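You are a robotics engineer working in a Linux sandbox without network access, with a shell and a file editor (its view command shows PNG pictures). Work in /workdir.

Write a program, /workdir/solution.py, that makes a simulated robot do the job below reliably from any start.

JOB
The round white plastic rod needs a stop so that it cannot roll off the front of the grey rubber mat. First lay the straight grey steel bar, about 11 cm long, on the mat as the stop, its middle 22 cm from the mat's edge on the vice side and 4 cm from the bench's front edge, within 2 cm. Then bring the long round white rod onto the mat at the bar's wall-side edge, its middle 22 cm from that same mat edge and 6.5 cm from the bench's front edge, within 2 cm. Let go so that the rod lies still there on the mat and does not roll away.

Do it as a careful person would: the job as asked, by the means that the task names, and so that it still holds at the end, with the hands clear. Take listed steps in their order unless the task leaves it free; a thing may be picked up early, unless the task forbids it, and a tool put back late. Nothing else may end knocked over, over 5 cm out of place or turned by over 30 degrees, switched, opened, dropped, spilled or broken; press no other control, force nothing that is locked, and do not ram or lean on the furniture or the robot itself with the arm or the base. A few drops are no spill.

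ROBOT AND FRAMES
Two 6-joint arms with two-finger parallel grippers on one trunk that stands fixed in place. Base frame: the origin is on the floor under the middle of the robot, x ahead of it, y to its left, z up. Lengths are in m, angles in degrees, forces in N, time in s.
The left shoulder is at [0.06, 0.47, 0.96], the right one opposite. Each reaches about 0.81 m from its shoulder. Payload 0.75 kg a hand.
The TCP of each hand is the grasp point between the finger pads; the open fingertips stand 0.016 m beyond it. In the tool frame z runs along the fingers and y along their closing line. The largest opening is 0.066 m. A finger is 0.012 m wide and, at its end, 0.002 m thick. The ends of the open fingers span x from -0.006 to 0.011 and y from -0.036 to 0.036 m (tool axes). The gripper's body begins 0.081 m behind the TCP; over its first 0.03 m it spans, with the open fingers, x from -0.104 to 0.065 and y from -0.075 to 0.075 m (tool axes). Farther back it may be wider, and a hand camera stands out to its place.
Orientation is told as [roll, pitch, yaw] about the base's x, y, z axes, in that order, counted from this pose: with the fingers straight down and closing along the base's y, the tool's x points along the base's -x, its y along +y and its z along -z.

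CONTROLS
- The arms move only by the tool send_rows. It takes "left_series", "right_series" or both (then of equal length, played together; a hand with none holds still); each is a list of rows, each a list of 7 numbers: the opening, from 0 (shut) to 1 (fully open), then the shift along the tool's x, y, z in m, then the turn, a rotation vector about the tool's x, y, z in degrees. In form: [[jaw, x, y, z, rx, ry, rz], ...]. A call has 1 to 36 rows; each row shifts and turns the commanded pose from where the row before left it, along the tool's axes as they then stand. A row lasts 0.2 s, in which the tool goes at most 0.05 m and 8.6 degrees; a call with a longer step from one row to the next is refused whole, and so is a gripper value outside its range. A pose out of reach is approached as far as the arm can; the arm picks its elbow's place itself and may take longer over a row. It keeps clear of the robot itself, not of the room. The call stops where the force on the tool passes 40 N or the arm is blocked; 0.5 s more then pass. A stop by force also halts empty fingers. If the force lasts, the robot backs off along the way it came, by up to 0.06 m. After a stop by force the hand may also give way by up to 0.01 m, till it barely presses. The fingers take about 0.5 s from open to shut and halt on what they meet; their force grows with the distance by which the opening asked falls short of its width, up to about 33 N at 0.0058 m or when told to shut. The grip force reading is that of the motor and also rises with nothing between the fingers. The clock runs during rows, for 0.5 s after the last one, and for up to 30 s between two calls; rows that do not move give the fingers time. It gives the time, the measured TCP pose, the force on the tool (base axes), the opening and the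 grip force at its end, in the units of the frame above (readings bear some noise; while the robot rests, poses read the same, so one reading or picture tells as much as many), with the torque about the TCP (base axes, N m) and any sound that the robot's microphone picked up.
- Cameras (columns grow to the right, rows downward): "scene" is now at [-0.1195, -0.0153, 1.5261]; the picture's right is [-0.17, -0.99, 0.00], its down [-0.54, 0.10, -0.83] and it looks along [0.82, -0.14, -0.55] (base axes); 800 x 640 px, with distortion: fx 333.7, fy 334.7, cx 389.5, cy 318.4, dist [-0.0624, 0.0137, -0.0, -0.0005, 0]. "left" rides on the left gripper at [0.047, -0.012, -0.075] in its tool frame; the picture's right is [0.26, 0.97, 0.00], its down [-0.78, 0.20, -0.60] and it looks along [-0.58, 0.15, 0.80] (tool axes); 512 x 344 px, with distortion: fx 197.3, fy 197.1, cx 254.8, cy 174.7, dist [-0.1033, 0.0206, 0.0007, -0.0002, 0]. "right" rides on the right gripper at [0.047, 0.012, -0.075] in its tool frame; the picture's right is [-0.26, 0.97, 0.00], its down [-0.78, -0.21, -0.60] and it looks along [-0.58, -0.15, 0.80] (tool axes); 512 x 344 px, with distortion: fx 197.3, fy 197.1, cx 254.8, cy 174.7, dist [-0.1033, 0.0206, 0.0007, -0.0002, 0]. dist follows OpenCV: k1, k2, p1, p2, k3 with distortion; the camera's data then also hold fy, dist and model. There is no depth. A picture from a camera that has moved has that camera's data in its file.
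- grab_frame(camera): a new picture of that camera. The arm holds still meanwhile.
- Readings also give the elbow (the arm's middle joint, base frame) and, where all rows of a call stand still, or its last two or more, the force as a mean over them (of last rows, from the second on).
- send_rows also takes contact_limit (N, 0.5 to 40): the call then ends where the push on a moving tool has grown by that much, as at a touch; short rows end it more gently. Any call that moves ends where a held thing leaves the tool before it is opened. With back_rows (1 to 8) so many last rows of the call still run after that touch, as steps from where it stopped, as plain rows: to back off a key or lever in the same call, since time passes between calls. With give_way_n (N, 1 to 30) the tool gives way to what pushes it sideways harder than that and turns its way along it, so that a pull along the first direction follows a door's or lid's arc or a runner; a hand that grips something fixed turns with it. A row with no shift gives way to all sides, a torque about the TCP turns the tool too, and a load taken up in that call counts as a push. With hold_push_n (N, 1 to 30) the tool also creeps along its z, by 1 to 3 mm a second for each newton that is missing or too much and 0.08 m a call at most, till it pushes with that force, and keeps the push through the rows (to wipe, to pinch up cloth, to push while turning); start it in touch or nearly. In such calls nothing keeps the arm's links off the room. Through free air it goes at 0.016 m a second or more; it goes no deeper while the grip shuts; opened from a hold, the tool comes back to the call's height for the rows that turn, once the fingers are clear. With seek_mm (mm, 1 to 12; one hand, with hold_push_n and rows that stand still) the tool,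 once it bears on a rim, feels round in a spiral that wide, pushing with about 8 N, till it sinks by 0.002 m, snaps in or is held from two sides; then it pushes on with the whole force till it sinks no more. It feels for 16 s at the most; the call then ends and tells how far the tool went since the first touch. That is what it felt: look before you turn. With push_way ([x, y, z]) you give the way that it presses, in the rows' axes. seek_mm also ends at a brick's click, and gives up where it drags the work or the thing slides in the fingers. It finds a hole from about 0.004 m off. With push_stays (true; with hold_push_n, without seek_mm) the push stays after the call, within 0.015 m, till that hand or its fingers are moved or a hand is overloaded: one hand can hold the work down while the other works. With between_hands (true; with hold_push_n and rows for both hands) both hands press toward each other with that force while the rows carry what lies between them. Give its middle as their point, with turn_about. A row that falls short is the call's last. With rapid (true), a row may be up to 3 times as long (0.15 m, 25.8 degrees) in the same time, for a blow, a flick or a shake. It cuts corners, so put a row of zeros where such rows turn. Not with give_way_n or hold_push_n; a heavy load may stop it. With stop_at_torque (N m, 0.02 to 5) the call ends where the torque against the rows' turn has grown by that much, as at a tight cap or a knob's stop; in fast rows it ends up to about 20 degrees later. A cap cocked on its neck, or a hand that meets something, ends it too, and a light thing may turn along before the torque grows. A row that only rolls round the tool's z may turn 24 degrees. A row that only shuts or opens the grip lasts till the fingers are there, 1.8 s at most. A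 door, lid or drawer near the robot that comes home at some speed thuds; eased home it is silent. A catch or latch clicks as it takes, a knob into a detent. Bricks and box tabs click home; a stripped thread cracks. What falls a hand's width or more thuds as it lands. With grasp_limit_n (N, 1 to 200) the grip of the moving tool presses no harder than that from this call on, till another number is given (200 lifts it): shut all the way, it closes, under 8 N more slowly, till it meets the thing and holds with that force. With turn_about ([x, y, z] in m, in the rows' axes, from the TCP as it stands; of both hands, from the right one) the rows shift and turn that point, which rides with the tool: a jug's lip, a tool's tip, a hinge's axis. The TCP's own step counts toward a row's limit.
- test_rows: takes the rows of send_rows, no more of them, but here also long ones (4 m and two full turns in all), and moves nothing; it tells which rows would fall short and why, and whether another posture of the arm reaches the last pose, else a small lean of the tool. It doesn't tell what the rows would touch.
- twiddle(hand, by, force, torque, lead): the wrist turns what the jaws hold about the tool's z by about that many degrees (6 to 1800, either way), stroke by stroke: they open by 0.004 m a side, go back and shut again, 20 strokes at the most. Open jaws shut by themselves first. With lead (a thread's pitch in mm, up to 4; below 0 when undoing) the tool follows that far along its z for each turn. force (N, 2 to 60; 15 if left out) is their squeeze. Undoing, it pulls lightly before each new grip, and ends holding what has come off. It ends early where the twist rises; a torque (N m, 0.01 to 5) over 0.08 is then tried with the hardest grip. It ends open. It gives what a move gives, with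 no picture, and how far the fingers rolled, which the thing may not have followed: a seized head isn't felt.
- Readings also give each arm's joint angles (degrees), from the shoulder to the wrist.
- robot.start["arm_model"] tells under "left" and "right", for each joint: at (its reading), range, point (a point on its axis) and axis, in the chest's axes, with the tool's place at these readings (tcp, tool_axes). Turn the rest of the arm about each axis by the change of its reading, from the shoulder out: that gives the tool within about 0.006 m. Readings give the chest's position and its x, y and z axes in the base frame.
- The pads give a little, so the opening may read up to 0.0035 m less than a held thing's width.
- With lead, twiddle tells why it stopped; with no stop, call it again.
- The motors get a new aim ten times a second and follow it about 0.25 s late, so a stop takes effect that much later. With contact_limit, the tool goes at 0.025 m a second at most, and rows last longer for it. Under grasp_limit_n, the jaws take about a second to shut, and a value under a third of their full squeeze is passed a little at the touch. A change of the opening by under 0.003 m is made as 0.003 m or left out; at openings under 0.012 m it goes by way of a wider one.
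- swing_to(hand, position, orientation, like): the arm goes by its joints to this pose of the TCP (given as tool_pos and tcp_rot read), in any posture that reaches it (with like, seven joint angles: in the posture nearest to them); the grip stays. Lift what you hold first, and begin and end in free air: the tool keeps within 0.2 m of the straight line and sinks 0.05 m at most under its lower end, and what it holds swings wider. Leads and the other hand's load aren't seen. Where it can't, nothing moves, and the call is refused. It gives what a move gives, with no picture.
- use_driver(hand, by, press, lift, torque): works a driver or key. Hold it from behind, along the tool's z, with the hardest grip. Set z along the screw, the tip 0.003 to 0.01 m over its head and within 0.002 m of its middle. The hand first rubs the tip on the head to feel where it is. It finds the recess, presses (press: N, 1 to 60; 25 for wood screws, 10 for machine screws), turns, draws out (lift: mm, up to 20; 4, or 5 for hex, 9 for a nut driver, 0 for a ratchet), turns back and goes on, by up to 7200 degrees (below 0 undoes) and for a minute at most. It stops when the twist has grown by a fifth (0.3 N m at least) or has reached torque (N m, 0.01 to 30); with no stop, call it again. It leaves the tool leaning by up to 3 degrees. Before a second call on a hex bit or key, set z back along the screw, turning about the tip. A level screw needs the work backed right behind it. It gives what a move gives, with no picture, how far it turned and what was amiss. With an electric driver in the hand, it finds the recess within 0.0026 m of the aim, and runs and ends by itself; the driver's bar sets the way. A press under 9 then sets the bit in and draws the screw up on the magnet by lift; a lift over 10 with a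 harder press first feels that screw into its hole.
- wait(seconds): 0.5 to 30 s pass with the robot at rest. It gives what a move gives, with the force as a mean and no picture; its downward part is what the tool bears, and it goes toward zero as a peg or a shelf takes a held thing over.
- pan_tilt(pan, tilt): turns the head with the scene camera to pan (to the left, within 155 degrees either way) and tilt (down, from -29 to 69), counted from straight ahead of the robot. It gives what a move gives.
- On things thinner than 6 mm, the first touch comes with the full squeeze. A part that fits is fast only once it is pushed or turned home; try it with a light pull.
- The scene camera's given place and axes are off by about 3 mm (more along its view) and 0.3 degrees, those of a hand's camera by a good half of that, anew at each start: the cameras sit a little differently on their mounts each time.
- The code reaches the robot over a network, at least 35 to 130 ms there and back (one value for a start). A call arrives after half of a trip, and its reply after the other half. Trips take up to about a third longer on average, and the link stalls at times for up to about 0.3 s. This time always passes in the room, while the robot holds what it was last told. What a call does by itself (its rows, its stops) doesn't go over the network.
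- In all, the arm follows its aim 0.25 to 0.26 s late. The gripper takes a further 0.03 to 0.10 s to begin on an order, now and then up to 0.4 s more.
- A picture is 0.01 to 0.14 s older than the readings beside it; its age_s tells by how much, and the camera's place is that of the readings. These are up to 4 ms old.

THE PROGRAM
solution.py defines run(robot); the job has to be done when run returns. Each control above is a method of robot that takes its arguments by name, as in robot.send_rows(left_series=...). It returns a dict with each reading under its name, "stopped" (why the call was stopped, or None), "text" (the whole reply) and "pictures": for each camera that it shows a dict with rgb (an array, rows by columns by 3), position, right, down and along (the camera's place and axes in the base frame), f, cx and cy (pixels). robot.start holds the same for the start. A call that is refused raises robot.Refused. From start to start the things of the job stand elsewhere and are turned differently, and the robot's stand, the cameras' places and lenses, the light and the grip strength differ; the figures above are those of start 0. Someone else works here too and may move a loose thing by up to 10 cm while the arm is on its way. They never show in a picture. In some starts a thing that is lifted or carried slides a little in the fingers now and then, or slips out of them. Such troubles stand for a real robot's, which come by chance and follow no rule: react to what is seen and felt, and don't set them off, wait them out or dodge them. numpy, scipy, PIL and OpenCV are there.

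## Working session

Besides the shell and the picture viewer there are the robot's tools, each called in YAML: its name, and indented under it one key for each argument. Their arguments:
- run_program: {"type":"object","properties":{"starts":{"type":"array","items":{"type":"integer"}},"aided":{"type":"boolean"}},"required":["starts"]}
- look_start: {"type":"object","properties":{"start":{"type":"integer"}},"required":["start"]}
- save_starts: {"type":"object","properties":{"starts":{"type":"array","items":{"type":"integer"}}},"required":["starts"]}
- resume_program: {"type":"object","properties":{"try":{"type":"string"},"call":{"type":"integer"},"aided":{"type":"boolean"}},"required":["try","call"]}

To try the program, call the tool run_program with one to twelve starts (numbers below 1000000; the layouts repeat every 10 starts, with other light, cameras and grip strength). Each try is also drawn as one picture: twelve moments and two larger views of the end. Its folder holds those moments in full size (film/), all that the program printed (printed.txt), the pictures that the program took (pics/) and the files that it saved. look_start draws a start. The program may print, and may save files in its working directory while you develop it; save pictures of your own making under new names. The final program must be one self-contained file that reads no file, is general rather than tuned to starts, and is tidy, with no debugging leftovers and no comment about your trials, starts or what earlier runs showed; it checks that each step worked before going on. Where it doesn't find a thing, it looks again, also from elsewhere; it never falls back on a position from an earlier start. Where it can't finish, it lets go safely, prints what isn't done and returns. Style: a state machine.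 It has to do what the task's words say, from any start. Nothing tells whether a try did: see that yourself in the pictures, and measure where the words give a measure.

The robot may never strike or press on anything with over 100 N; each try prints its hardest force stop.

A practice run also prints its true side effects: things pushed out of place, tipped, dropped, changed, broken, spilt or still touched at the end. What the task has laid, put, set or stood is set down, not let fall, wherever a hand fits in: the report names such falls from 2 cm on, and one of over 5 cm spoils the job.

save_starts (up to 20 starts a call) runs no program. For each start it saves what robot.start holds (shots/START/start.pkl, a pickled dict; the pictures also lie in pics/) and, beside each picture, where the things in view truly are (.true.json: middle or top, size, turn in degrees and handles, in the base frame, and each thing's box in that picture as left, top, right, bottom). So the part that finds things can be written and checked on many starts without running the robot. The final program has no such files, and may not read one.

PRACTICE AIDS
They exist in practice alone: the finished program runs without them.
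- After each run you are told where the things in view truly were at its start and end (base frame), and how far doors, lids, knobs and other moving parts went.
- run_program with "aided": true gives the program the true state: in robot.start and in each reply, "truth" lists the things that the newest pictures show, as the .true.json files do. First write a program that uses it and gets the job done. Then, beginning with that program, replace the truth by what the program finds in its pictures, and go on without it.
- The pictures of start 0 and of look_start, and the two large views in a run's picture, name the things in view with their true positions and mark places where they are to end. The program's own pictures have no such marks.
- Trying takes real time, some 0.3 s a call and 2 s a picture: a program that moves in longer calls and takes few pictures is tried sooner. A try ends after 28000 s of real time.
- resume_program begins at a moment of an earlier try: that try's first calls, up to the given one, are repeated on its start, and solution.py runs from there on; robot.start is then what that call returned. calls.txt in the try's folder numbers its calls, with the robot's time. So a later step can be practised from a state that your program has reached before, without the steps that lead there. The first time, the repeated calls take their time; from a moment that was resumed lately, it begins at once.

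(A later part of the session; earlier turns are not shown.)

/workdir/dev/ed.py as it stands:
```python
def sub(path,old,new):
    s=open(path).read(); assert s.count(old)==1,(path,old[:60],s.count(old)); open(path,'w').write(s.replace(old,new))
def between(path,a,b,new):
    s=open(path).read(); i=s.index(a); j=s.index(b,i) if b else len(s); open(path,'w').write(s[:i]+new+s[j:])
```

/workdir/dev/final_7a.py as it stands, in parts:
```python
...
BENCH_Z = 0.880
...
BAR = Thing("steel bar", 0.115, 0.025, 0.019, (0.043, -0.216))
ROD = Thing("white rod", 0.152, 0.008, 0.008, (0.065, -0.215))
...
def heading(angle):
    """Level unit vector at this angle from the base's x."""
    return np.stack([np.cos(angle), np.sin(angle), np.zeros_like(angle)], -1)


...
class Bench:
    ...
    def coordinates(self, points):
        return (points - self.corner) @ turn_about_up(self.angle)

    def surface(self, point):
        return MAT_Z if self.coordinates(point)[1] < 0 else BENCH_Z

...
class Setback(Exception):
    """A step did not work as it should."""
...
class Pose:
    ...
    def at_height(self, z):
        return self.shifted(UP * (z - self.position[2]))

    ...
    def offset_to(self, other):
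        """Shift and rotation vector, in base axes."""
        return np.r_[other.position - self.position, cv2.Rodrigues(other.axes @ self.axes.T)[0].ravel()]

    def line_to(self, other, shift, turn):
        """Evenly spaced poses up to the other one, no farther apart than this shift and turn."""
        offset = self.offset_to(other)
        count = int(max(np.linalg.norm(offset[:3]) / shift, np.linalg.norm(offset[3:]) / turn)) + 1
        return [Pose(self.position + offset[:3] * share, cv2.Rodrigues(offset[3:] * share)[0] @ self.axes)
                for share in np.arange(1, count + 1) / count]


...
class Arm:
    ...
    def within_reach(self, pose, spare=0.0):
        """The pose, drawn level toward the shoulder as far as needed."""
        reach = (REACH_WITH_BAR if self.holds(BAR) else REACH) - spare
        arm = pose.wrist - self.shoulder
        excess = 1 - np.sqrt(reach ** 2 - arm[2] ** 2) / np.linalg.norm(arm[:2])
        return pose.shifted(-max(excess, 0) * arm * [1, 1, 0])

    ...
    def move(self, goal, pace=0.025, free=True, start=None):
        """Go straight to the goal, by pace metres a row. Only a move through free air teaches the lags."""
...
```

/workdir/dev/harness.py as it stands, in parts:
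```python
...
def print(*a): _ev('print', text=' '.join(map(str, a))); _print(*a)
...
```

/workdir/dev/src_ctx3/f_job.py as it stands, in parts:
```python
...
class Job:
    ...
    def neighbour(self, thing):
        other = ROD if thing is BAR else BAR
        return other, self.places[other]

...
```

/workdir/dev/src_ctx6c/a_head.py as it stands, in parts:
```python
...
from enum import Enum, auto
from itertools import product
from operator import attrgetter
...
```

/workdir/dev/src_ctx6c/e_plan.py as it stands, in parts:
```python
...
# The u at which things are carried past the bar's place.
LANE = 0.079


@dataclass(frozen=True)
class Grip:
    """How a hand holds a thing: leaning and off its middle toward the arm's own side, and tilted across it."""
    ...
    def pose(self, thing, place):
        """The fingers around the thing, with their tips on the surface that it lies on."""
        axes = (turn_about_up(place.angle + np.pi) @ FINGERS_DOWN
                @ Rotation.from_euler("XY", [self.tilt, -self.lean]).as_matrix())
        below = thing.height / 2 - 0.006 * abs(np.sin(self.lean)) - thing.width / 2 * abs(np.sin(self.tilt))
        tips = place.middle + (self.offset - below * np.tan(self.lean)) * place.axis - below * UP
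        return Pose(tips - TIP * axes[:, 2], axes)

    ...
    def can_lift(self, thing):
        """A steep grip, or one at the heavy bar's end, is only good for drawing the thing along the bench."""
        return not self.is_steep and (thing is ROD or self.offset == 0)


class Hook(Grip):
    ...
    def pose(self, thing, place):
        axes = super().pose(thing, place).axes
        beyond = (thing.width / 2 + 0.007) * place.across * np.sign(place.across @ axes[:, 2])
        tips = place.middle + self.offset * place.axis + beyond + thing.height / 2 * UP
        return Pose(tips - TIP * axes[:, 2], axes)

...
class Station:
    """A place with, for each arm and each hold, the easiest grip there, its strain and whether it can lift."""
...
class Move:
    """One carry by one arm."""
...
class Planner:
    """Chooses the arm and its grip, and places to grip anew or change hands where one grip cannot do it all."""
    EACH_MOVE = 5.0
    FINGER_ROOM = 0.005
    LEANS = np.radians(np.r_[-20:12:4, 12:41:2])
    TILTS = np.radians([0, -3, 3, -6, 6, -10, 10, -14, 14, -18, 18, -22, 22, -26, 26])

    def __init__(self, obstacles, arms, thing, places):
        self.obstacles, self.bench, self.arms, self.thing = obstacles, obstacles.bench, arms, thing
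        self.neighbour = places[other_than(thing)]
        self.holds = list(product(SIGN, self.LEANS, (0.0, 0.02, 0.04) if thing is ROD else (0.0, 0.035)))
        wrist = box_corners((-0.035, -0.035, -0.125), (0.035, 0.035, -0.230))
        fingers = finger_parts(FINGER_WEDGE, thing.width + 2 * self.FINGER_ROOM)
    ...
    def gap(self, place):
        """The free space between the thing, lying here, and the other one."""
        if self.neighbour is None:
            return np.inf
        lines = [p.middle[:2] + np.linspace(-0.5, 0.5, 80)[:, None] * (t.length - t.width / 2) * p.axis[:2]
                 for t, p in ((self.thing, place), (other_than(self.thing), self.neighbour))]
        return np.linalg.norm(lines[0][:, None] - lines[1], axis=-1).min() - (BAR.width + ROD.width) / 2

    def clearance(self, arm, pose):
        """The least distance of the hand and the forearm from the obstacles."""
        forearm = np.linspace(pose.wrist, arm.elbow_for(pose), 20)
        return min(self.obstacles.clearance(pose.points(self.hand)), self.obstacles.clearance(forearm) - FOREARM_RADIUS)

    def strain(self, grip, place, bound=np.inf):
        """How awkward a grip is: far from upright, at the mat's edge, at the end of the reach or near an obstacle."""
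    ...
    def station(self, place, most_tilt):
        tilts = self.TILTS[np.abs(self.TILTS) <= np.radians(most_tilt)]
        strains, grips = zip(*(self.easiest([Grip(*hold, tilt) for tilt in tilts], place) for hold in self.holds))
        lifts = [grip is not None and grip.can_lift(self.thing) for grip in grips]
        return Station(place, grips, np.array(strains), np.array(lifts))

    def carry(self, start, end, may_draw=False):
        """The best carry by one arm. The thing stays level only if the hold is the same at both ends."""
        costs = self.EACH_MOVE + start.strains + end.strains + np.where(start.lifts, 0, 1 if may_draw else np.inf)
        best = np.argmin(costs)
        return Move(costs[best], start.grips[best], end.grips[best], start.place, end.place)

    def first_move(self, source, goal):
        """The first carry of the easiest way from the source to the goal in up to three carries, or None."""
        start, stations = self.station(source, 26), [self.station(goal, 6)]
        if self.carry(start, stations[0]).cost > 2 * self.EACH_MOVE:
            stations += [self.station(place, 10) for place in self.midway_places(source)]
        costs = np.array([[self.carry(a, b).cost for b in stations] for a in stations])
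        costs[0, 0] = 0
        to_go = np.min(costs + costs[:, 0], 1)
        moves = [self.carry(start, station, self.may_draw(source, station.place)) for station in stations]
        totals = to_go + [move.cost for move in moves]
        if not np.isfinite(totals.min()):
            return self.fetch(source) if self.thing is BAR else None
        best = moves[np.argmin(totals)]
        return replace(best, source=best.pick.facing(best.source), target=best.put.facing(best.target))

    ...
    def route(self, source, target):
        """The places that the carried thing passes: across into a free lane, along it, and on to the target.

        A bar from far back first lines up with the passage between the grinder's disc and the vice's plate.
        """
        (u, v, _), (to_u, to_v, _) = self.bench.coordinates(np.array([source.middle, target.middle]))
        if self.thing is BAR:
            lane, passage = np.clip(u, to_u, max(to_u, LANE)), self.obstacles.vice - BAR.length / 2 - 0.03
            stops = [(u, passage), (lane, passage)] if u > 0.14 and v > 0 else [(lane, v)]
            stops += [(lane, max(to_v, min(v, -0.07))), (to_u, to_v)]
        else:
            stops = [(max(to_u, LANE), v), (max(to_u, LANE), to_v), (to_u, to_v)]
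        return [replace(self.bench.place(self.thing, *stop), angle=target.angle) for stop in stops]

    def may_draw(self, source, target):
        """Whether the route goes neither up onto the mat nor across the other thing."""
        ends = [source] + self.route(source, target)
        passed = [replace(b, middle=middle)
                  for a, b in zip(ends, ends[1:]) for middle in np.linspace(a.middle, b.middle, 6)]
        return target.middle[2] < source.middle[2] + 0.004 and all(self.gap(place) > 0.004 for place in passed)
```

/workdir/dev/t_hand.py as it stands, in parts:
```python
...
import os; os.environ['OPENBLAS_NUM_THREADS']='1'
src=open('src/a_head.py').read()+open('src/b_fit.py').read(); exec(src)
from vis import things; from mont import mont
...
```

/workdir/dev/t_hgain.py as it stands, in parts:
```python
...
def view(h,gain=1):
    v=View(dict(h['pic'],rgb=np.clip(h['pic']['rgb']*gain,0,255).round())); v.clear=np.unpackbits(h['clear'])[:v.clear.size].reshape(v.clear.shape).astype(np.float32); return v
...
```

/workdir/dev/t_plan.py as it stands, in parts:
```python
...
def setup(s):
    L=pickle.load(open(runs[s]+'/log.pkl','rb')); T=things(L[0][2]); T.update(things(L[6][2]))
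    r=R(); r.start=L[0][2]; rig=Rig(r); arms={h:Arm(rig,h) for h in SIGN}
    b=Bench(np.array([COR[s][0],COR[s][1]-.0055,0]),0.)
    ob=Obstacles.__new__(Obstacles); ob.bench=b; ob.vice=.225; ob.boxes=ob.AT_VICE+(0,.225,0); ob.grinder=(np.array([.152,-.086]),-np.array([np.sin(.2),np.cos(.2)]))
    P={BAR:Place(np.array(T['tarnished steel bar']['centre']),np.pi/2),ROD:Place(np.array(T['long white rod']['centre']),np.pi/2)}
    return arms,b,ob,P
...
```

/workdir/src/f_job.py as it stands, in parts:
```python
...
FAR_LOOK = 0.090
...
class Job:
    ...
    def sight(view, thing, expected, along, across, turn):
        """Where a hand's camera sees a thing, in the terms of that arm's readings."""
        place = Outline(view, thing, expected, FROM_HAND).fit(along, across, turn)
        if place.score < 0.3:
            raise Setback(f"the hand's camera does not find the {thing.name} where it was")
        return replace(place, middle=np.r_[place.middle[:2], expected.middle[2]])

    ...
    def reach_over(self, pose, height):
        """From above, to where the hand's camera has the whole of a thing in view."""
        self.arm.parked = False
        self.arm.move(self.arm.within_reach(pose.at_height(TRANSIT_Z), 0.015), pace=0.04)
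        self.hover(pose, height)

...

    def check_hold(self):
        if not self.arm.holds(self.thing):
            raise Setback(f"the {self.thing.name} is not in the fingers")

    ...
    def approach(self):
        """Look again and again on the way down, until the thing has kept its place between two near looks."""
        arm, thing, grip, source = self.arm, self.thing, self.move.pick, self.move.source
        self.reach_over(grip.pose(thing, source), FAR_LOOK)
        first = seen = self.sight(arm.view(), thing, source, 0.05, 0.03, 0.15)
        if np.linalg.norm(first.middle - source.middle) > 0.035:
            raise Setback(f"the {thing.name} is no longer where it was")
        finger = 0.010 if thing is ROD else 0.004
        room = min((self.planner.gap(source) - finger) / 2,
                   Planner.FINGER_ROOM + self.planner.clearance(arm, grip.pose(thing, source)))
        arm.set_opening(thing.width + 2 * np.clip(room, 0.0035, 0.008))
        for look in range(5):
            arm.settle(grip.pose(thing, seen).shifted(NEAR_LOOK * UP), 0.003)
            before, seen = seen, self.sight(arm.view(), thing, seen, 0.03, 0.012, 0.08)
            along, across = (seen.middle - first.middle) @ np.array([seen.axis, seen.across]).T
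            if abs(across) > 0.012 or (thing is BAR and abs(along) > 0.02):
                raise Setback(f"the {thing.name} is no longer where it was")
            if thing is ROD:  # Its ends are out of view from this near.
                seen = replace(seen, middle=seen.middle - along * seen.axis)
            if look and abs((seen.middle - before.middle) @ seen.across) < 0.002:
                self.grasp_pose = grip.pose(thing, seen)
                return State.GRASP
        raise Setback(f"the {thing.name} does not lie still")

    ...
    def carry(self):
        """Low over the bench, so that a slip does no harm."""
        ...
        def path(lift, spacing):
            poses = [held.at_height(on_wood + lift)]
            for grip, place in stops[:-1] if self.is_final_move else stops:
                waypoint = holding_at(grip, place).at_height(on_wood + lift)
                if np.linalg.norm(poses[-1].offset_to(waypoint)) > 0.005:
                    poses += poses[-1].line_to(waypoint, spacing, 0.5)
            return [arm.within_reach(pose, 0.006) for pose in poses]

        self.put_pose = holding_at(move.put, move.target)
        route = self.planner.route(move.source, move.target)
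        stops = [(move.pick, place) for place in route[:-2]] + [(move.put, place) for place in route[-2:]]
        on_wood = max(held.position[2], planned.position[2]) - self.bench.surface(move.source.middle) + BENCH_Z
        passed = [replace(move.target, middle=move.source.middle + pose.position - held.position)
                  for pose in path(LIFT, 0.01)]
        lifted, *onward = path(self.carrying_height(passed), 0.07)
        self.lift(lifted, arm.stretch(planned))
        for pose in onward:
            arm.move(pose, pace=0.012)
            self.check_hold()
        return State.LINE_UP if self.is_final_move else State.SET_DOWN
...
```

```bash
cd /workdir && cat dev/t_plan.py; cat dev/t_cov.py | head -50
```

```text
import sys,time,pickle; sys.path.insert(0,'dev')
import os; os.environ['OPENBLAS_NUM_THREADS']='1'
exec(''.join(open(f'src/{n}.py').read() for n in('a_head','b_fit','c_scene','d_arm','e_plan')))
from vis import things; from kin import COR
runs={s:f'runs/003_start{s}' for s in(1,2,3,5,7)}; runs.update({s:f'runs/004_start{s}' for s in(0,4,6,8,9)})
class R: pass
def setup(s):
    L=pickle.load(open(runs[s]+'/log.pkl','rb')); T=things(L[0][2]); T.update(things(L[6][2]))
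    r=R(); r.start=L[0][2]; rig=Rig(r); arms={h:Arm(rig,h) for h in SIGN}
    b=Bench(np.array([COR[s][0],COR[s][1]-.0055,0]),0.)
    ob=Obstacles.__new__(Obstacles); ob.bench=b; ob.vice=.225; ob.boxes=ob.AT_VICE+(0,.225,0); ob.grinder=(np.array([.152,-.086]),-np.array([np.sin(.2),np.cos(.2)]))
    P={BAR:Place(np.array(T['tarnished steel bar']['centre']),np.pi/2),ROD:Place(np.array(T['long white rod']['centre']),np.pi/2)}
    return arms,b,ob,P
if __name__=='__main__':
  for job in sys.argv[1:] or '0123456789':
    s,*uv=map(int,job.split(',')); arms,b,ob,P=setup(s)
    if uv: P[BAR]=b.place(BAR,uv[0]/1e3,uv[1]/1e3)
    for th,ot in((BAR,ROD),(ROD,BAR))[:1 if uv else 2]:
        out='%s %s'%(job,th.name[-3:]); t0=time.time(); pl=Planner(ob,arms,th,P); g=b.place(th,*th.goal)
        for k in range(1 if uv else 4):
            m=pl.first_move(P[th],g)
            if m is None: out+=' NONE'; break
            a=arms[m.pick.side]; p1,p2=m.pick.pose(th,m.source),m.put.pose(th,m.target)
            out+=' | %s off %.2f c%.1f lean %.0f tilt %.0f %.0f to %s span %.3f %.3f clr %.3f %.3f'%(m.pick.side[0],m.pick.offset,m.cost,*np.degrees([m.pick.lean,m.pick.tilt,m.put.tilt]),b.coordinates(m.target.middle)[:2].round(3),*[np.linalg.norm(p.wrist+.03*UP-a.shoulder) for p in(p1,p2)],pl.clearance(a,p1),pl.clearance(a,p2))
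            P[th]=m.target
            if np.linalg.norm(m.target.middle-g.middle)<1e-3: break
        print(out,'%.1fs'%(time.time()-t0))
  print(len(pl.hand))
import sys; sys.path.insert(0,'dev')
from t_plan import *
s=int(sys.argv[1]); arms,b,ob,P=setup(s)
print('layout',s,'corner',b.corner[:2],'bar',b.coordinates(P[BAR].middle).round(3),'rod',b.coordinates(P[ROD].middle).round(3))
for th in(BAR,):
    pl=Planner(ob,arms,th); vs=np.arange(.22,.03,-.02)
    print(th.name,'  v:',' '.join('%11.0f'%(v*1e3) for v in vs))
    for u in np.arange(.04,.25,.02):
        row=[]
        for v in vs:
            c=pl.choices(b.place(th,u,v)); t=''
            for side in SIGN:
                st,g=min(c[side],key=lambda x:x[0]); t+='' if g is None or side=='right' and t else '%s%2d %3.0f/%2.0f'%(side[0],min(st,99),np.degrees(g.lean),np.degrees(abs(g.tilt)))
            row.append(t or '    -     ')
        print('  u %3.0f       '%(u*1e3),'  '.join(row))
```

```bash
cd /workdir && cp -r src dev/src_ctx7a && python - <<'E'
import sys; sys.path.insert(0,'dev')
from ed import sub, between
sub('src/e_plan.py','''LANE = 0.079
''','''LANE = 0.079

# A bar that slips may stray as it lands, so it is kept this far from the rod, which would roll off the bench.
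BERTH = 0.035
''')
sub('src/e_plan.py','''    def clearance(self, arm, pose):''','''    def hazard(self, place):
        return (max(BERTH - self.gap(place), 0) / 0.006) ** 2 if self.thing is BAR else 0.0

    def clearance(self, arm, pose):''')
sub('src/e_plan.py','''        return Station(place, grips, np.array(strains), np.array(lifts))''','''        return Station(place, grips, np.array(strains) + self.hazard(place) / 2, np.array(lifts))''')
sub('src/e_plan.py','''        if self.carry(start, stations[0]).cost > 2 * self.EACH_MOVE:''','''        if self.carry(start, stations[0]).cost > 2 * self.EACH_MOVE + self.hazard(source) / 2:''')
sub('src/e_plan.py','''            stops += [(lane, max(to_v, min(v, -0.07))), (to_u, to_v)]
''','''            stops += [(lane, max(to_v, min(v, past))) for past in (0.0, -0.07)] + [(to_u, to_v)]
''')
sub('src/e_plan.py','''    def may_draw(self, source, target):''','''    def detour(self, grip, place):
        """A place on the route, moved toward the wall while the hazard falls by more than the strain rises."""
        while self.hazard(place):
            further = replace(place, middle=place.middle + 0.003 * heading(self.bench.angle))
            if not self.strain(grip, further) - self.strain(grip, place) < self.hazard(place) - self.hazard(further):
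                break
            place = further
        return place

    def may_draw(self, source, target):''')
sub('src/f_job.py','''        route = self.planner.route(move.source, move.target)
        stops = [(move.pick, place) for place in route[:-2]] + [(move.put, place) for place in route[-2:]]
''','''        *route, end = self.planner.route(move.source, move.target)
        grips = [move.pick] * (len(route) - 1) + [move.put]
        stops = [(grip, self.planner.detour(grip, place)) for grip, place in zip(grips, route)] + [(move.put, end)]
''')
between('src/f_job.py','''        self.reach_over(grip.pose(thing, source), FAR_LOOK)
        first =''','''        finger = 0.010''','''        self.reach_over(grip.pose(thing, source), FAR_LOOK + 0.012 * (self.setbacks % 3))
        first = seen = self.sight(arm.view(), thing, source, 0.05 if thing is BAR else 0.025, 0.03, 0.15)
        self.check_unmoved(first, source, 0.035, 0.028)
''')
between('src/f_job.py','''            along, across = (seen.middle - first.middle)''','''            if look and abs''','''            self.check_unmoved(seen, first, 0.02, 0.012)
            if thing is ROD:  # Its ends are out of view from this near.
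                seen = replace(seen, middle=seen.middle - seen.axis * ((seen.middle - first.middle) @ seen.axis))
''')
sub('src/f_job.py','''    def check_hold(self):''','''    def check_unmoved(self, seen, before, along, across):
        """The rod's ends show too poorly to go by."""
        shift = seen.middle - before.middle
        if abs(shift @ seen.across) > across or (self.thing is BAR and abs(shift @ seen.axis) > along):
            raise Setback(f"the {self.thing.name} is no longer where it was")

    def check_hold(self):''')
sub('src/f_job.py','''        """Look again and again on the way down, until the thing has kept its place between two near looks."""''','''        """Look again and again on the way down, until the thing has kept its place between two near looks.

        After a setback, the first look is from another height.
        """''')
E
cat > dev/t_route.py <<'E'
import sys; sys.path.insert(0,'dev')
from t_plan import *
from multiprocessing import Pool
import warnings; warnings.simplefilter('error')
def walk(pl,arm,m,det):
    *route,end=pl.route(m.source,m.target); grips=[m.pick]*(len(route)-1)+[m.put]
    stops=[(g,pl.detour(g,p) if det else p) for g,p in zip(grips,route)]+[(m.put,end)]
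    held=m.pick.pose(BAR,m.source); z=held.position[2]-pl.bench.surface(m.source.middle)+BENCH_Z+(.027 if m.pick.can_lift(BAR) else .012)
    poses=[held.at_height(z)]
    for g,p in stops:
        w=g.pose(BAR,p).at_height(z)
        if np.linalg.norm(poses[-1].offset_to(w))>.005: poses+=poses[-1].line_to(w,.01,.5)
    poses=[arm.within_reach(p,.014) for p in poses]
    gaps=np.array([pl.gap(replace(m.target,middle=m.source.middle+p.position-held.position)) for p in poses])
    return gaps[0],gaps[min(4,len(gaps)-1):].min(),(gaps<.02).sum(),min(pl.clearance(arm,p) for p in poses),max(np.linalg.norm(p.wrist-arm.shoulder) for p in poses)
def one(job):
    s,uv=job; arms,b,ob,P=setup(s)
    if uv: P[BAR]=b.place(BAR,b.coordinates(P[ROD].middle)[0]+uv[0],uv[1])
    out='%d %s rod u%.3f'%(s,b.coordinates(P[BAR].middle)[:2].round(3),b.coordinates(P[ROD].middle)[0]); pl=Planner(ob,arms,BAR,P); g=b.place(BAR,*BAR.goal)
    for k in range(4):
        m=pl.first_move(P[BAR],g)
        if m is None: out+=' NONE'; break
        if isinstance(m.pick,Hook): out+=' | hook'
        else:
            a,c=[np.array(walk(pl,arms[m.pick.side],m,d))*[1e3,1e3,1,1e3,1e3] for d in(0,1)]
            out+=' | %s%s l%.0f to %s gap %.0f: %.0f>%.0f n%d>%d clr %.0f>%.0f str %.0f'%(m.pick.side[0],'' if m.pick.can_lift(BAR) else 'D',np.degrees(m.pick.lean),(b.coordinates(m.target.middle)[:2]*1e3).round().astype(int),a[0],a[1],c[1],a[2],c[2],a[3],c[3],c[4])
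        P[BAR]=m.target
        if np.linalg.norm(m.target.middle-g.middle)<1e-3: break
    return out
if __name__=='__main__':
    with Pool(2) as p:
        for o in p.imap(one,[(s,uv) for s in range(10) for uv in(None,(.028,.14),(.028,.075))]): print(o,flush=True)
E
time python dev/t_route.py
```

```text
0 [0.101 0.11 ] rod u0.026 | l l14 to [82 70] gap 59: 39>39 n0>0 clr 48>48 str 559 | r l28 to [  43 -216] gap 40: 37>37 n0>0 clr 14>14 str 555
0 [0.054 0.14 ] rod u0.026 | l l14 to [82 70] gap 12: 39>39 n1>1 clr 26>26 str 559 | r l28 to [  43 -216] gap 40: 37>37 n0>0 clr 14>14 str 555
0 [0.054 0.075] rod u0.026 | r l26 to [  43 -216] gap 12: 12>27 n10>1 clr 30>30 str 564
1 [0.123 0.08 ] rod u0.023 | l l16 to [  43 -216] gap 84: 40>40 n0>0 clr 22>22 str 451
1 [0.051 0.14 ] rod u0.023 | l l0 to [  43 -216] gap 12: 12>26 n20>2 clr 39>39 str 495
1 [0.051 0.075] rod u0.023 | l l0 to [  43 -216] gap 12: 12>26 n13>2 clr 39>39 str 495
2 [0.11  0.086] rod u0.036 | l l8 to [  43 -216] gap 58: 27>36 n0>0 clr 25>25 str 539
2 [0.064 0.14 ] rod u0.036 | l l8 to [  43 -216] gap 12: 12>36 n17>2 clr 35>35 str 540
2 [0.064 0.075] rod u0.036 | l l8 to [  43 -216] gap 12: 12>36 n10>2 clr 35>35 str 540
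3 [0.102 0.082] rod u0.019 | l l0 to [  43 -216] gap 67: 44>44 n0>0 clr 23>23 str 495
3 [0.047 0.14 ] rod u0.019 | l l0 to [  43 -216] gap 12: 12>29 n22>2 clr 41>35 str 495
3 [0.047 0.075] rod u0.019 | l l0 to [  43 -216] gap 12: 12>29 n15>2 clr 41>35 str 495
4 [0.126 0.124] rod u0.033 | l l24 to [  34 -125] gap 77: 29>34 n0>0 clr 33>33 str 550 | r l22 to [  43 -216] gap 101: 119>119 n0>0 clr 40>40 str 561
4 [0.061 0.14 ] rod u0.033 | l l24 to [  34 -125] gap 12: 11>29 n19>2 clr 19>19 str 550 | r l22 to [  43 -216] gap 101: 119>119 n0>0 clr 40>40 str 561
4 [0.061 0.075] rod u0.033 | l l24 to [  34 -125] gap 12: 11>30 n12>2 clr 50>37 str 550 | r l22 to [  43 -216] gap 101: 119>119 n0>0 clr 40>40 str 561
5 [0.13 0.12] rod u0.019 | l l8 to [  43 -216] gap 95: 44>44 n0>0 clr 25>25 str 539
5 [0.047 0.14 ] rod u0.019 | l l8 to [  43 -216] gap 12: 12>36 n16>2 clr 38>38 str 540
5 [0.047 0.075] rod u0.019 | l l8 to [  43 -216] gap 12: 12>36 n9>2 clr 41>41 str 540
6 [0.11  0.078] rod u0.045 | l l32 to [ 34 -75] gap 49: 12>13 n16>6 clr 31>31 str 564 | r l12 to [  43 -216] gap 33: 60>60 n0>0 clr 42>42 str 553
6 [0.073 0.14 ] rod u0.045 | l l30 to [ 34 -75] gap 12: 6>7 n24>11 clr 19>19 str 564 | r l12 to [  43 -216] gap 33: 60>60 n0>0 clr 42>42 str 553
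6 [0.073 0.075] rod u0.045 | l l32 to [ 34 -75] gap 12: 10>12 n16>9 clr 46>32 str 564 | r l12 to [  43 -216] gap 33: 60>60 n0>0 clr 42>42 str 553
7 [0.101 0.156] rod u0.031 | l l0 to [  43 -216] gap 54: 32>35 n0>0 clr 23>23 str 468
7 [0.059 0.14 ] rod u0.031 | l l0 to [  43 -216] gap 12: 12>36 n17>2 clr 35>35 str 468
7 [0.059 0.075] rod u0.031 | l l0 to [  43 -216] gap 12: 12>36 n10>2 clr 35>35 str 468
8 [0.05  0.137] rod u0.020 | l l28 to [ 70 -25] gap 14: 24>24 n1>1 clr 11>11 str 564 | rD l22 to [  43 -216] gap 34: 42>42 n0>0 clr 10>10 str 546
8 [0.048 0.14 ] rod u0.020 | l l28 to [ 70 -25] gap 12: 16>16 n3>3 clr 15>15 str 564 | rD l22 to [  43 -216] gap 34: 42>42 n0>0 clr 10>10 str 546
8 [0.048 0.075] rod u0.020 | l l32 to [ 34 -75] gap 12: 10>20 n14>3 clr 62>49 str 561 | r l12 to [  43 -216] gap 30: 60>60 n0>0 clr 42>42 str 553
9 [0.128 0.134] rod u0.047 | l l34 to [94 70] gap 65: 26>26 n0>0 clr 20>20 str 564 | r l28 to [  43 -216] gap 31: 16>32 n10>0 clr 15>15 str 553
9 [0.075 0.14 ] rod u0.047 | r l40 to [  43 -216] gap 12: 12>25 n18>2 clr 10>10 str 564
9 [0.075 0.075] rod u0.047 | r l28 to [  43 -216] gap 12: 12>30 n11>1 clr 18>18 str 564Exception ignored in: <_io.FileIO name='runs/004_start0/log.pkl' mode='rb' closefd=True>
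Traceback (most recent call last):
  File "/workdir/dev/t_plan.py", line 8, in setup
Exception ignored in: <_io.FileIO name='runs/004_start0/log.pkl' mode='rb' closefd=True>
Traceback (most recent call last):
  File "/workdir/dev/t_plan.py", line 8, in setup
    L=pickle.load(open(runs[s]+'/log.pkl','rb')); T=things(L[0][2]); T.update(things(L[6][2]))
ResourceWarning: unclosed file <_io.BufferedReader name='runs/004_start0/log.pkl'>
ResourceWarning: unclosed file <_io.BufferedReader name='runs/004_start0/log.pkl'>
Exception ignored in: <_io.FileIO name='runs/004_start0/log.pkl' mode='rb' closefd=True>
Traceback (most recent call last):
  File "/workdir/dev/t_plan.py", line 8, in setup
    L=pickle.load(open(runs[s]+'/log.pkl','rb')); T=things(L[0][2]); T.update(things(L[6][2]))
ResourceWarning: unclosed file <_io.BufferedReader name='runs/004_start0/log.pkl'>
Exception ignored in: <_io.FileIO name='runs/003_start1/log.pkl' mode='rb' closefd=True>
Traceback (most recent call last):
  File "/workdir/dev/t_plan.py", line 8, in setup
    L=pickle.load(open(runs[s]+'/log.pkl','rb')); T=things(L[0][2]); T.update(things(L[6][2]))
ResourceWarning: unclosed file <_io.BufferedReader name='runs/003_start1/log.pkl'>
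Exception ignored in: <_io.FileIO name='runs/003_start1/log.pkl' mode='rb' closefd=True>
Traceback (most recent call last):
  File "/workdir/dev/t_plan.py", line 8, in setup
    L=pickle.load(open(runs[s]+'/log.pkl','rb')); T=things(L[0][2]); T.update(things(L[6][2]))
ResourceWarning: unclosed file <_io.BufferedReader name='runs/003_start1/log.pkl'>
Exception ignored in: <_io.FileIO name='runs/003_start1/log.pkl' mode='rb' closefd=True>
Traceback (most recent call last):
  File "/workdir/dev/t_plan.py", line 8, in setup
    L=pickle.load(open(runs[s]+'/log.pkl','rb')); T=things(L[0][2]); T.update(things(L[6][2]))
ResourceWarning: unclosed file <_io.BufferedReader name='runs/003_start1/log.pkl'>
Exception ignored in: <_io.FileIO name='runs/003_start2/log.pkl' mode='rb' closefd=True>
Traceback (most recent call last):
  File "/workdir/dev/t_plan.py", line 8, in setup
    L=pickle.load(open(runs[s]+'/log.pkl','rb')); T=things(L[0][2]); T.update(things(L[6][2]))
ResourceWarning: unclosed file <_io.BufferedReader name='runs/003_start2/log.pkl'>
Exception ignored in: <_io.FileIO name='runs/003_start2/log.pkl' mode='rb' closefd=True>
Traceback (most recent call last):
  File "/workdir/dev/t_plan.py", line 8, in setup
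    L=pickle.load(open(runs[s]+'/log.pkl','rb')); T=things(L[0][2]); T.update(things(L[6][2]))
ResourceWarning: unclosed file <_io.BufferedReader name='runs/003_start2/log.pkl'>
Exception ignored in: <_io.FileIO name='runs/003_start2/log.pkl' mode='rb' closefd=True>
Traceback (most recent call last):
  File "/workdir/dev/t_plan.py", line 8, in setup
    L=pickle.load(open(runs[s]+'/log.pkl','rb')); T=things(L[0][2]); T.update(things(L[6][2]))
ResourceWarning: unclosed file <_io.BufferedReader name='runs/003_start2/log.pkl'>
Exception ignored in: <_io.FileIO name='runs/003_start3/log.pkl' mode='rb' closefd=True>
Traceback (most recent call last):
  File "/workdir/dev/t_plan.py", line 8, in setup
    L=pickle.load(open(runs[s]+'/log.pkl','rb')); T=things(L[0][2]); T.update(things(L[6][2]))
ResourceWarning: unclosed file <_io.BufferedReader name='runs/003_start3/log.pkl'>
Exception ignored in: <_io.FileIO name='runs/003_start3/log.pkl' mode='rb' closefd=True>
Traceback (most recent call last):
  File "/workdir/dev/t_plan.py", line 8, in setup
    L=pickle.load(open(runs[s]+'/log.pkl','rb')); T=things(L[0][2]); T.update(things(L[6][2]))
ResourceWarning: unclosed file <_io.BufferedReader name='runs/003_start3/log.pkl'>
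Exception ignored in: <_io.FileIO name='runs/003_start3/log.pkl' mode='rb' closefd=True>
Traceback (most recent call last):
  File "/workdir/dev/t_plan.py", line 8, in setup
    L=pickle.load(open(runs[s]+'/log.pkl','rb')); T=things(L[0][2]); T.update(things(L[6][2]))
ResourceWarning: unclosed file <_io.BufferedReader name='runs/003_start3/log.pkl'>
Exception ignored in: <_io.FileIO name='runs/004_start4/log.pkl' mode='rb' closefd=True>
Traceback (most recent call last):
  File "/workdir/dev/t_plan.py", line 8, in setup
    L=pickle.load(open(runs[s]+'/log.pkl','rb')); T=things(L[0][2]); T.update(things(L[6][2]))
ResourceWarning: unclosed file <_io.BufferedReader name='runs/004_start4/log.pkl'>
Exception ignored in: <_io.FileIO name='runs/004_start4/log.pkl' mode='rb' closefd=True>
Traceback (most recent call last):
  File "/workdir/dev/t_plan.py", line 8, in setup
    L=pickle.load(open(runs[s]+'/log.pkl','rb')); T=things(L[0][2]); T.update(things(L[6][2]))
ResourceWarning: unclosed file <_io.BufferedReader name='runs/004_start4/log.pkl'>
Exception ignored in: <_io.FileIO name='runs/004_start4/log.pkl' mode='rb' closefd=True>
Traceback (most recent call last):
  File "/workdir/dev/t_plan.py", line 8, in setup
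    L=pickle.load(open(runs[s]+'/log.pkl','rb')); T=things(L[0][2]); T.update(things(L[6][2]))
ResourceWarning: unclosed file <_io.BufferedReader name='runs/004_start4/log.pkl'>
Exception ignored in: <_io.FileIO name='runs/003_start5/log.pkl' mode='rb' closefd=True>
Traceback (most recent call last):
  File "/workdir/dev/t_plan.py", line 8, in setup
    L=pickle.load(open(runs[s]+'/log.pkl','rb')); T=things(L[0][2]); T.update(things(L[6][2]))
ResourceWarning: unclosed file <_io.BufferedReader name='runs/003_start5/log.pkl'>
Exception ignored in: <_io.FileIO name='runs/003_start5/log.pkl' mode='rb' closefd=True>
Traceback (most recent call last):
  File "/workdir/dev/t_plan.py", line 8, in setup
    L=pickle.load(open(runs[s]+'/log.pkl','rb')); T=things(L[0][2]); T.update(things(L[6][2]))
ResourceWarning: unclosed file <_io.BufferedReader name='runs/003_start5/log.pkl'>
Exception ignored in: <_io.FileIO name='runs/003_start5/log.pkl' mode='rb' closefd=True>
Traceback (most recent call last):
  File "/workdir/dev/t_plan.py", line 8, in setup
    L=pickle.load(open(runs[s]+'/log.pkl','rb')); T=things(L[0][2]); T.update(things(L[6][2]))
ResourceWarning: unclosed file <_io.BufferedReader name='runs/003_start5/log.pkl'>
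Exception ignored in: <_io.FileIO name='runs/004_start6/log.pkl' mode='rb' closefd=True>
Traceback (most recent call last):
  File "/workdir/dev/t_plan.py", line 8, in setup
    L=pickle.load(open(runs[s]+'/log.pkl','rb')); T=things(L[0][2]); T.update(things(L[6][2]))
ResourceWarning: unclosed file <_io.BufferedReader name='runs/004_start6/log.pkl'>
Exception ignored in: <_io.FileIO name='runs/004_start6/log.pkl' mode='rb' closefd=True>
Traceback (most recent call last):
  File "/workdir/dev/t_plan.py", line 8, in setup
    L=pickle.load(open(runs[s]+'/log.pkl','rb')); T=things(L[0][2]); T.update(things(L[6][2]))
ResourceWarning: unclosed file <_io.BufferedReader name='runs/004_start6/log.pkl'>
Exception ignored in: <_io.FileIO name='runs/004_start6/log.pkl' mode='rb' closefd=True>
Traceback (most recent call last):
  File "/workdir/dev/t_plan.py", line 8, in setup
    L=pickle.load(open(runs[s]+'/log.pkl','rb')); T=things(L[0][2]); T.update(things(L[6][2]))
ResourceWarning: unclosed file <_io.BufferedReader name='runs/004_start6/log.pkl'>
Exception ignored in: <_io.FileIO name='runs/003_start7/log.pkl' mode='rb' closefd=True>
Traceback (most recent call last):
  File "/workdir/dev/t_plan.py", line 8, in setup
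    L=pickle.load(open(runs[s]+'/log.pkl','rb')); T=things(L[0][2]); T.update(things(L[6][2]))
ResourceWarning: unclosed file <_io.BufferedReader name='runs/003_start7/log.pkl'>
Exception ignored in: <_io.FileIO name='runs/003_start7/log.pkl' mode='rb' closefd=True>
Traceback (most recent call last):
  File "/workdir/dev/t_plan.py", line 8, in setup
    L=pickle.load(open(runs[s]+'/log.pkl','rb')); T=things(L[0][2]); T.update(things(L[6][2]))
ResourceWarning: unclosed file <_io.BufferedReader name='runs/003_start7/log.pkl'>
Exception ignored in: <_io.FileIO name='runs/003_start7/log.pkl' mode='rb' closefd=True>
Traceback (most recent call last):
  File "/workdir/dev/t_plan.py", line 8, in setup
    L=pickle.load(open(runs[s]+'/log.pkl','rb')); T=things(L[0][2]); T.update(things(L[6][2]))
ResourceWarning: unclosed file <_io.BufferedReader name='runs/003_start7/log.pkl'>
Exception ignored in: <_io.FileIO name='runs/004_start8/log.pkl' mode='rb' closefd=True>
Traceback (most recent call last):
  File "/workdir/dev/t_plan.py", line 8, in setup
Exception ignored in: <_io.FileIO name='runs/004_start8/log.pkl' mode='rb' closefd=True>
Traceback (most recent call last):
  File "/workdir/dev/t_plan.py", line 8, in setup
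    L=pickle.load(open(runs[s]+'/log.pkl','rb')); T=things(L[0][2]); T.update(things(L[6][2]))
ResourceWarning: unclosed file <_io.BufferedReader name='runs/004_start8/log.pkl'>
    L=pickle.load(open(runs[s]+'/log.pkl','rb')); T=things(L[0][2]); T.update(things(L[6][2]))
ResourceWarning: unclosed file <_io.BufferedReader name='runs/004_start8/log.pkl'>
Exception ignored in: <_io.FileIO name='runs/004_start8/log.pkl' mode='rb' closefd=True>
Traceback (most recent call last):
  File "/workdir/dev/t_plan.py", line 8, in setup
    L=pickle.load(open(runs[s]+'/log.pkl','rb')); T=things(L[0][2]); T.update(things(L[6][2]))
ResourceWarning: unclosed file <_io.BufferedReader name='runs/004_start8/log.pkl'>
Exception ignored in: <_io.FileIO name='runs/004_start9/log.pkl' mode='rb' closefd=True>
Traceback (most recent call last):
  File "/workdir/dev/t_plan.py", line 8, in setup
    L=pickle.load(open(runs[s]+'/log.pkl','rb')); T=things(L[0][2]); T.update(things(L[6][2]))
ResourceWarning: unclosed file <_io.BufferedReader name='runs/004_start9/log.pkl'>
Exception ignored in: <_io.FileIO name='runs/004_start9/log.pkl' mode='rb' closefd=True>
Traceback (most recent call last):
  File "/workdir/dev/t_plan.py", line 8, in setup
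    L=pickle.load(open(runs[s]+'/log.pkl','rb')); T=things(L[0][2]); T.update(things(L[6][2]))
ResourceWarning: unclosed file <_io.BufferedReader name='runs/004_start9/log.pkl'>
Exception ignored in: <_io.FileIO name='runs/004_start9/log.pkl' mode='rb' closefd=True>
Traceback (most recent call last):
  File "/workdir/dev/t_plan.py", line 8, in setup
    L=pickle.load(open(runs[s]+'/log.pkl','rb')); T=things(L[0][2]); T.update(things(L[6][2]))
ResourceWarning: unclosed file <_io.BufferedReader name='runs/004_start9/log.pkl'>

real	0m34.878s
user	1m7.398s
sys	0m0.486s
```

```bash
cd /workdir && sed -i "s/^import warnings.*/import warnings; warnings.simplefilter('error',RuntimeWarning)/" dev/t_route.py && python - <<'E'
import sys; sys.path.insert(0,'dev')
from ed import sub, between
between('src/e_plan.py','''    def carry(self, start, end, may_draw=False):''','''    def first_move''','''    @cached_property
    def corner(self):
        """Where the bar swings wide of the rod's end on its way to the mat."""
        u, v, _ = self.bench.coordinates(self.neighbour.middle)
        return self.station(self.bench.place(BAR, u + BERTH + 0.008, v - (ROD.length + BAR.length) / 2), 6)

    def carry(self, start, end, may_draw=False):
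        """The best carry by one arm. The thing stays level only if the hold is the same at both ends."""
        costs = self.EACH_MOVE + start.strains + end.strains + np.where(start.lifts, 0, 1 if may_draw else np.inf)
        if self.thing is BAR and self.neighbour:
            first, corner, last = (self.bench.coordinates(stop.place.middle)[1] for stop in (start, self.corner, end))
            costs += self.CUT_CORNER * (first > corner > last) * np.isinf(self.corner.strains)
        best = np.argmin(costs)
        return Move(costs[best], start.grips[best], end.grips[best], start.place, end.place)

''')
sub('src/e_plan.py','''    EACH_MOVE = 5.0
''','''    EACH_MOVE = 5.0
    CUT_CORNER = 8.0
''')
sub('src/a_head.py','''from itertools import product''','''from functools import cached_property
from itertools import product''')
E
time python dev/t_route.py 2>&1 | grep -E '^[0469|8]'
```

```text
0 [0.101 0.11 ] rod u0.026 | l l14 to [82 70] gap 59: 39>39 n0>0 clr 48>48 str 559 | r l28 to [  43 -216] gap 40: 37>37 n0>0 clr 14>14 str 555
0 [0.054 0.14 ] rod u0.026 | l l14 to [82 70] gap 12: 39>39 n1>1 clr 26>26 str 559 | r l28 to [  43 -216] gap 40: 37>37 n0>0 clr 14>14 str 555
0 [0.054 0.075] rod u0.026 | r l26 to [  43 -216] gap 12: 12>27 n10>1 clr 30>30 str 564
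4 [0.126 0.124] rod u0.033 | l l24 to [  34 -125] gap 77: 29>34 n0>0 clr 33>33 str 550 | r l22 to [  43 -216] gap 101: 119>119 n0>0 clr 40>40 str 561
4 [0.061 0.14 ] rod u0.033 | l l24 to [  34 -125] gap 12: 11>29 n19>2 clr 19>19 str 550 | r l22 to [  43 -216] gap 101: 119>119 n0>0 clr 40>40 str 561
4 [0.061 0.075] rod u0.033 | l l24 to [  34 -125] gap 12: 11>30 n12>2 clr 50>37 str 550 | r l22 to [  43 -216] gap 101: 119>119 n0>0 clr 40>40 str 561
6 [0.11  0.078] rod u0.045 | l l36 to [ 34 -75] gap 49: 16>17 n16>5 clr 31>28 str 564 | r l12 to [  43 -216] gap 33: 60>60 n0>0 clr 42>42 str 553
6 [0.073 0.14 ] rod u0.045 | l l36 to [ 34 -75] gap 12: 11>16 n22>6 clr 12>12 str 564 | r l12 to [  43 -216] gap 33: 60>60 n0>0 clr 42>42 str 553
6 [0.073 0.075] rod u0.045 | l l36 to [ 34 -75] gap 12: 11>16 n15>6 clr 43>29 str 564 | r l12 to [  43 -216] gap 33: 60>60 n0>0 clr 42>42 str 553
8 [0.05  0.137] rod u0.020 | l l28 to [ 70 -25] gap 14: 24>24 n1>1 clr 11>11 str 564 | rD l22 to [  43 -216] gap 34: 42>42 n0>0 clr 10>10 str 546
8 [0.048 0.14 ] rod u0.020 | l l28 to [ 70 -25] gap 12: 16>16 n3>3 clr 15>15 str 564 | rD l22 to [  43 -216] gap 34: 42>42 n0>0 clr 10>10 str 546
8 [0.048 0.075] rod u0.020 | l l32 to [ 34 -75] gap 12: 10>20 n14>3 clr 62>49 str 561 | r l12 to [  43 -216] gap 30: 60>60 n0>0 clr 42>42 str 553
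9 [0.128 0.134] rod u0.047 | l l34 to [94 70] gap 65: 26>26 n0>0 clr 20>20 str 564 | r l28 to [  43 -216] gap 31: 16>32 n10>0 clr 15>15 str 553
9 [0.075 0.14 ] rod u0.047 | r l40 to [  43 -216] gap 12: 12>25 n18>2 clr 10>10 str 564
9 [0.075 0.075] rod u0.047 | r l28 to [  43 -216] gap 12: 12>30 n11>1 clr 18>18 str 564
real	0m33.470s
user	1m4.193s
sys	0m0.433s
```

```bash
cd /workdir && python - <<'E'
import sys; sys.path.insert(0,'dev')
from ed import sub, between
between('src/e_plan.py','''    @cached_property
''','''    def first_move''','''    def carry(self, start, end, may_draw=False):
        """The best carry by one arm. The thing stays level only if the hold is the same at both ends."""
        costs = self.EACH_MOVE + start.strains + end.strains + np.where(start.lifts, 0, 1 if may_draw else np.inf)
        best = np.argmin(costs)
        return Move(costs[best], start.grips[best], end.grips[best], start.place, end.place)

''')
sub('src/e_plan.py','''    CUT_CORNER = 8.0
''','')
sub('src/a_head.py','''from functools import cached_property
''','')
sub('src/e_plan.py','''        while self.hazard(place):
            further = replace(place, middle=place.middle + 0.003 * heading(self.bench.angle))
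            if not self.strain(grip, further) - self.strain(grip, place) < self.hazard(place) - self.hazard(further):
                break
            place = further
        return place
''','''        while self.hazard(place):
            further = replace(place, middle=place.middle + 0.003 * heading(self.bench.angle))
            here, there = (self.hazard(spot) + self.strain(grip, spot) for spot in (place, further))
            if there >= here:
                break
            place = further
        return place
''')
E
python dev/t_route.py 2>&1 | grep -E '^[26]' ; python dev/build.py; diff dev/src_ctx7a/e_plan.py src/e_plan.py
```

```text
2 [0.11  0.086] rod u0.036 | l l8 to [  43 -216] gap 58: 27>36 n0>0 clr 25>25 str 539
2 [0.064 0.14 ] rod u0.036 | l l8 to [  43 -216] gap 12: 12>36 n17>2 clr 35>35 str 540
2 [0.064 0.075] rod u0.036 | l l8 to [  43 -216] gap 12: 12>36 n10>2 clr 35>35 str 540
6 [0.11  0.078] rod u0.045 | l l32 to [ 34 -75] gap 49: 12>13 n16>6 clr 31>31 str 564 | r l12 to [  43 -216] gap 33: 60>60 n0>0 clr 42>42 str 553
6 [0.073 0.14 ] rod u0.045 | l l30 to [ 34 -75] gap 12: 6>7 n24>11 clr 19>19 str 564 | r l12 to [  43 -216] gap 33: 60>60 n0>0 clr 42>42 str 553
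6 [0.073 0.075] rod u0.045 | l l32 to [ 34 -75] gap 12: 10>12 n16>9 clr 46>32 str 564 | r l12 to [  43 -216] gap 33: 60>60 n0>0 clr 42>42 str 553
1531 lines
7a8,10
> # A bar that slips may stray as it lands, so it is kept this far from the rod, which would roll off the bench.
> BERTH = 0.035
> 
106a110,112
>     def hazard(self, place):
>         return (max(BERTH - self.gap(place), 0) / 0.006) ** 2 if self.thing is BAR else 0.0
> 
141c147
<         return Station(place, grips, np.array(strains), np.array(lifts))
---
>         return Station(place, grips, np.array(strains) + self.hazard(place) / 2, np.array(lifts))
152c158
<         if self.carry(start, stations[0]).cost > 2 * self.EACH_MOVE:
---
>         if self.carry(start, stations[0]).cost > 2 * self.EACH_MOVE + self.hazard(source) / 2:
196c202
<             stops += [(lane, max(to_v, min(v, -0.07))), (to_u, to_v)]
---
>             stops += [(lane, max(to_v, min(v, past))) for past in (0.0, -0.07)] + [(to_u, to_v)]
199a206,215
> 
>     def detour(self, grip, place):
>         """A place on the route, moved toward the wall while the hazard falls by more than the strain rises."""
>         while self.hazard(place):
>             further = replace(place, middle=place.middle + 0.003 * heading(self.bench.angle))
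>             here, there = (self.hazard(spot) + self.strain(grip, spot) for spot in (place, further))
>             if there >= here:
>                 break
>             place = further
>         return place
```

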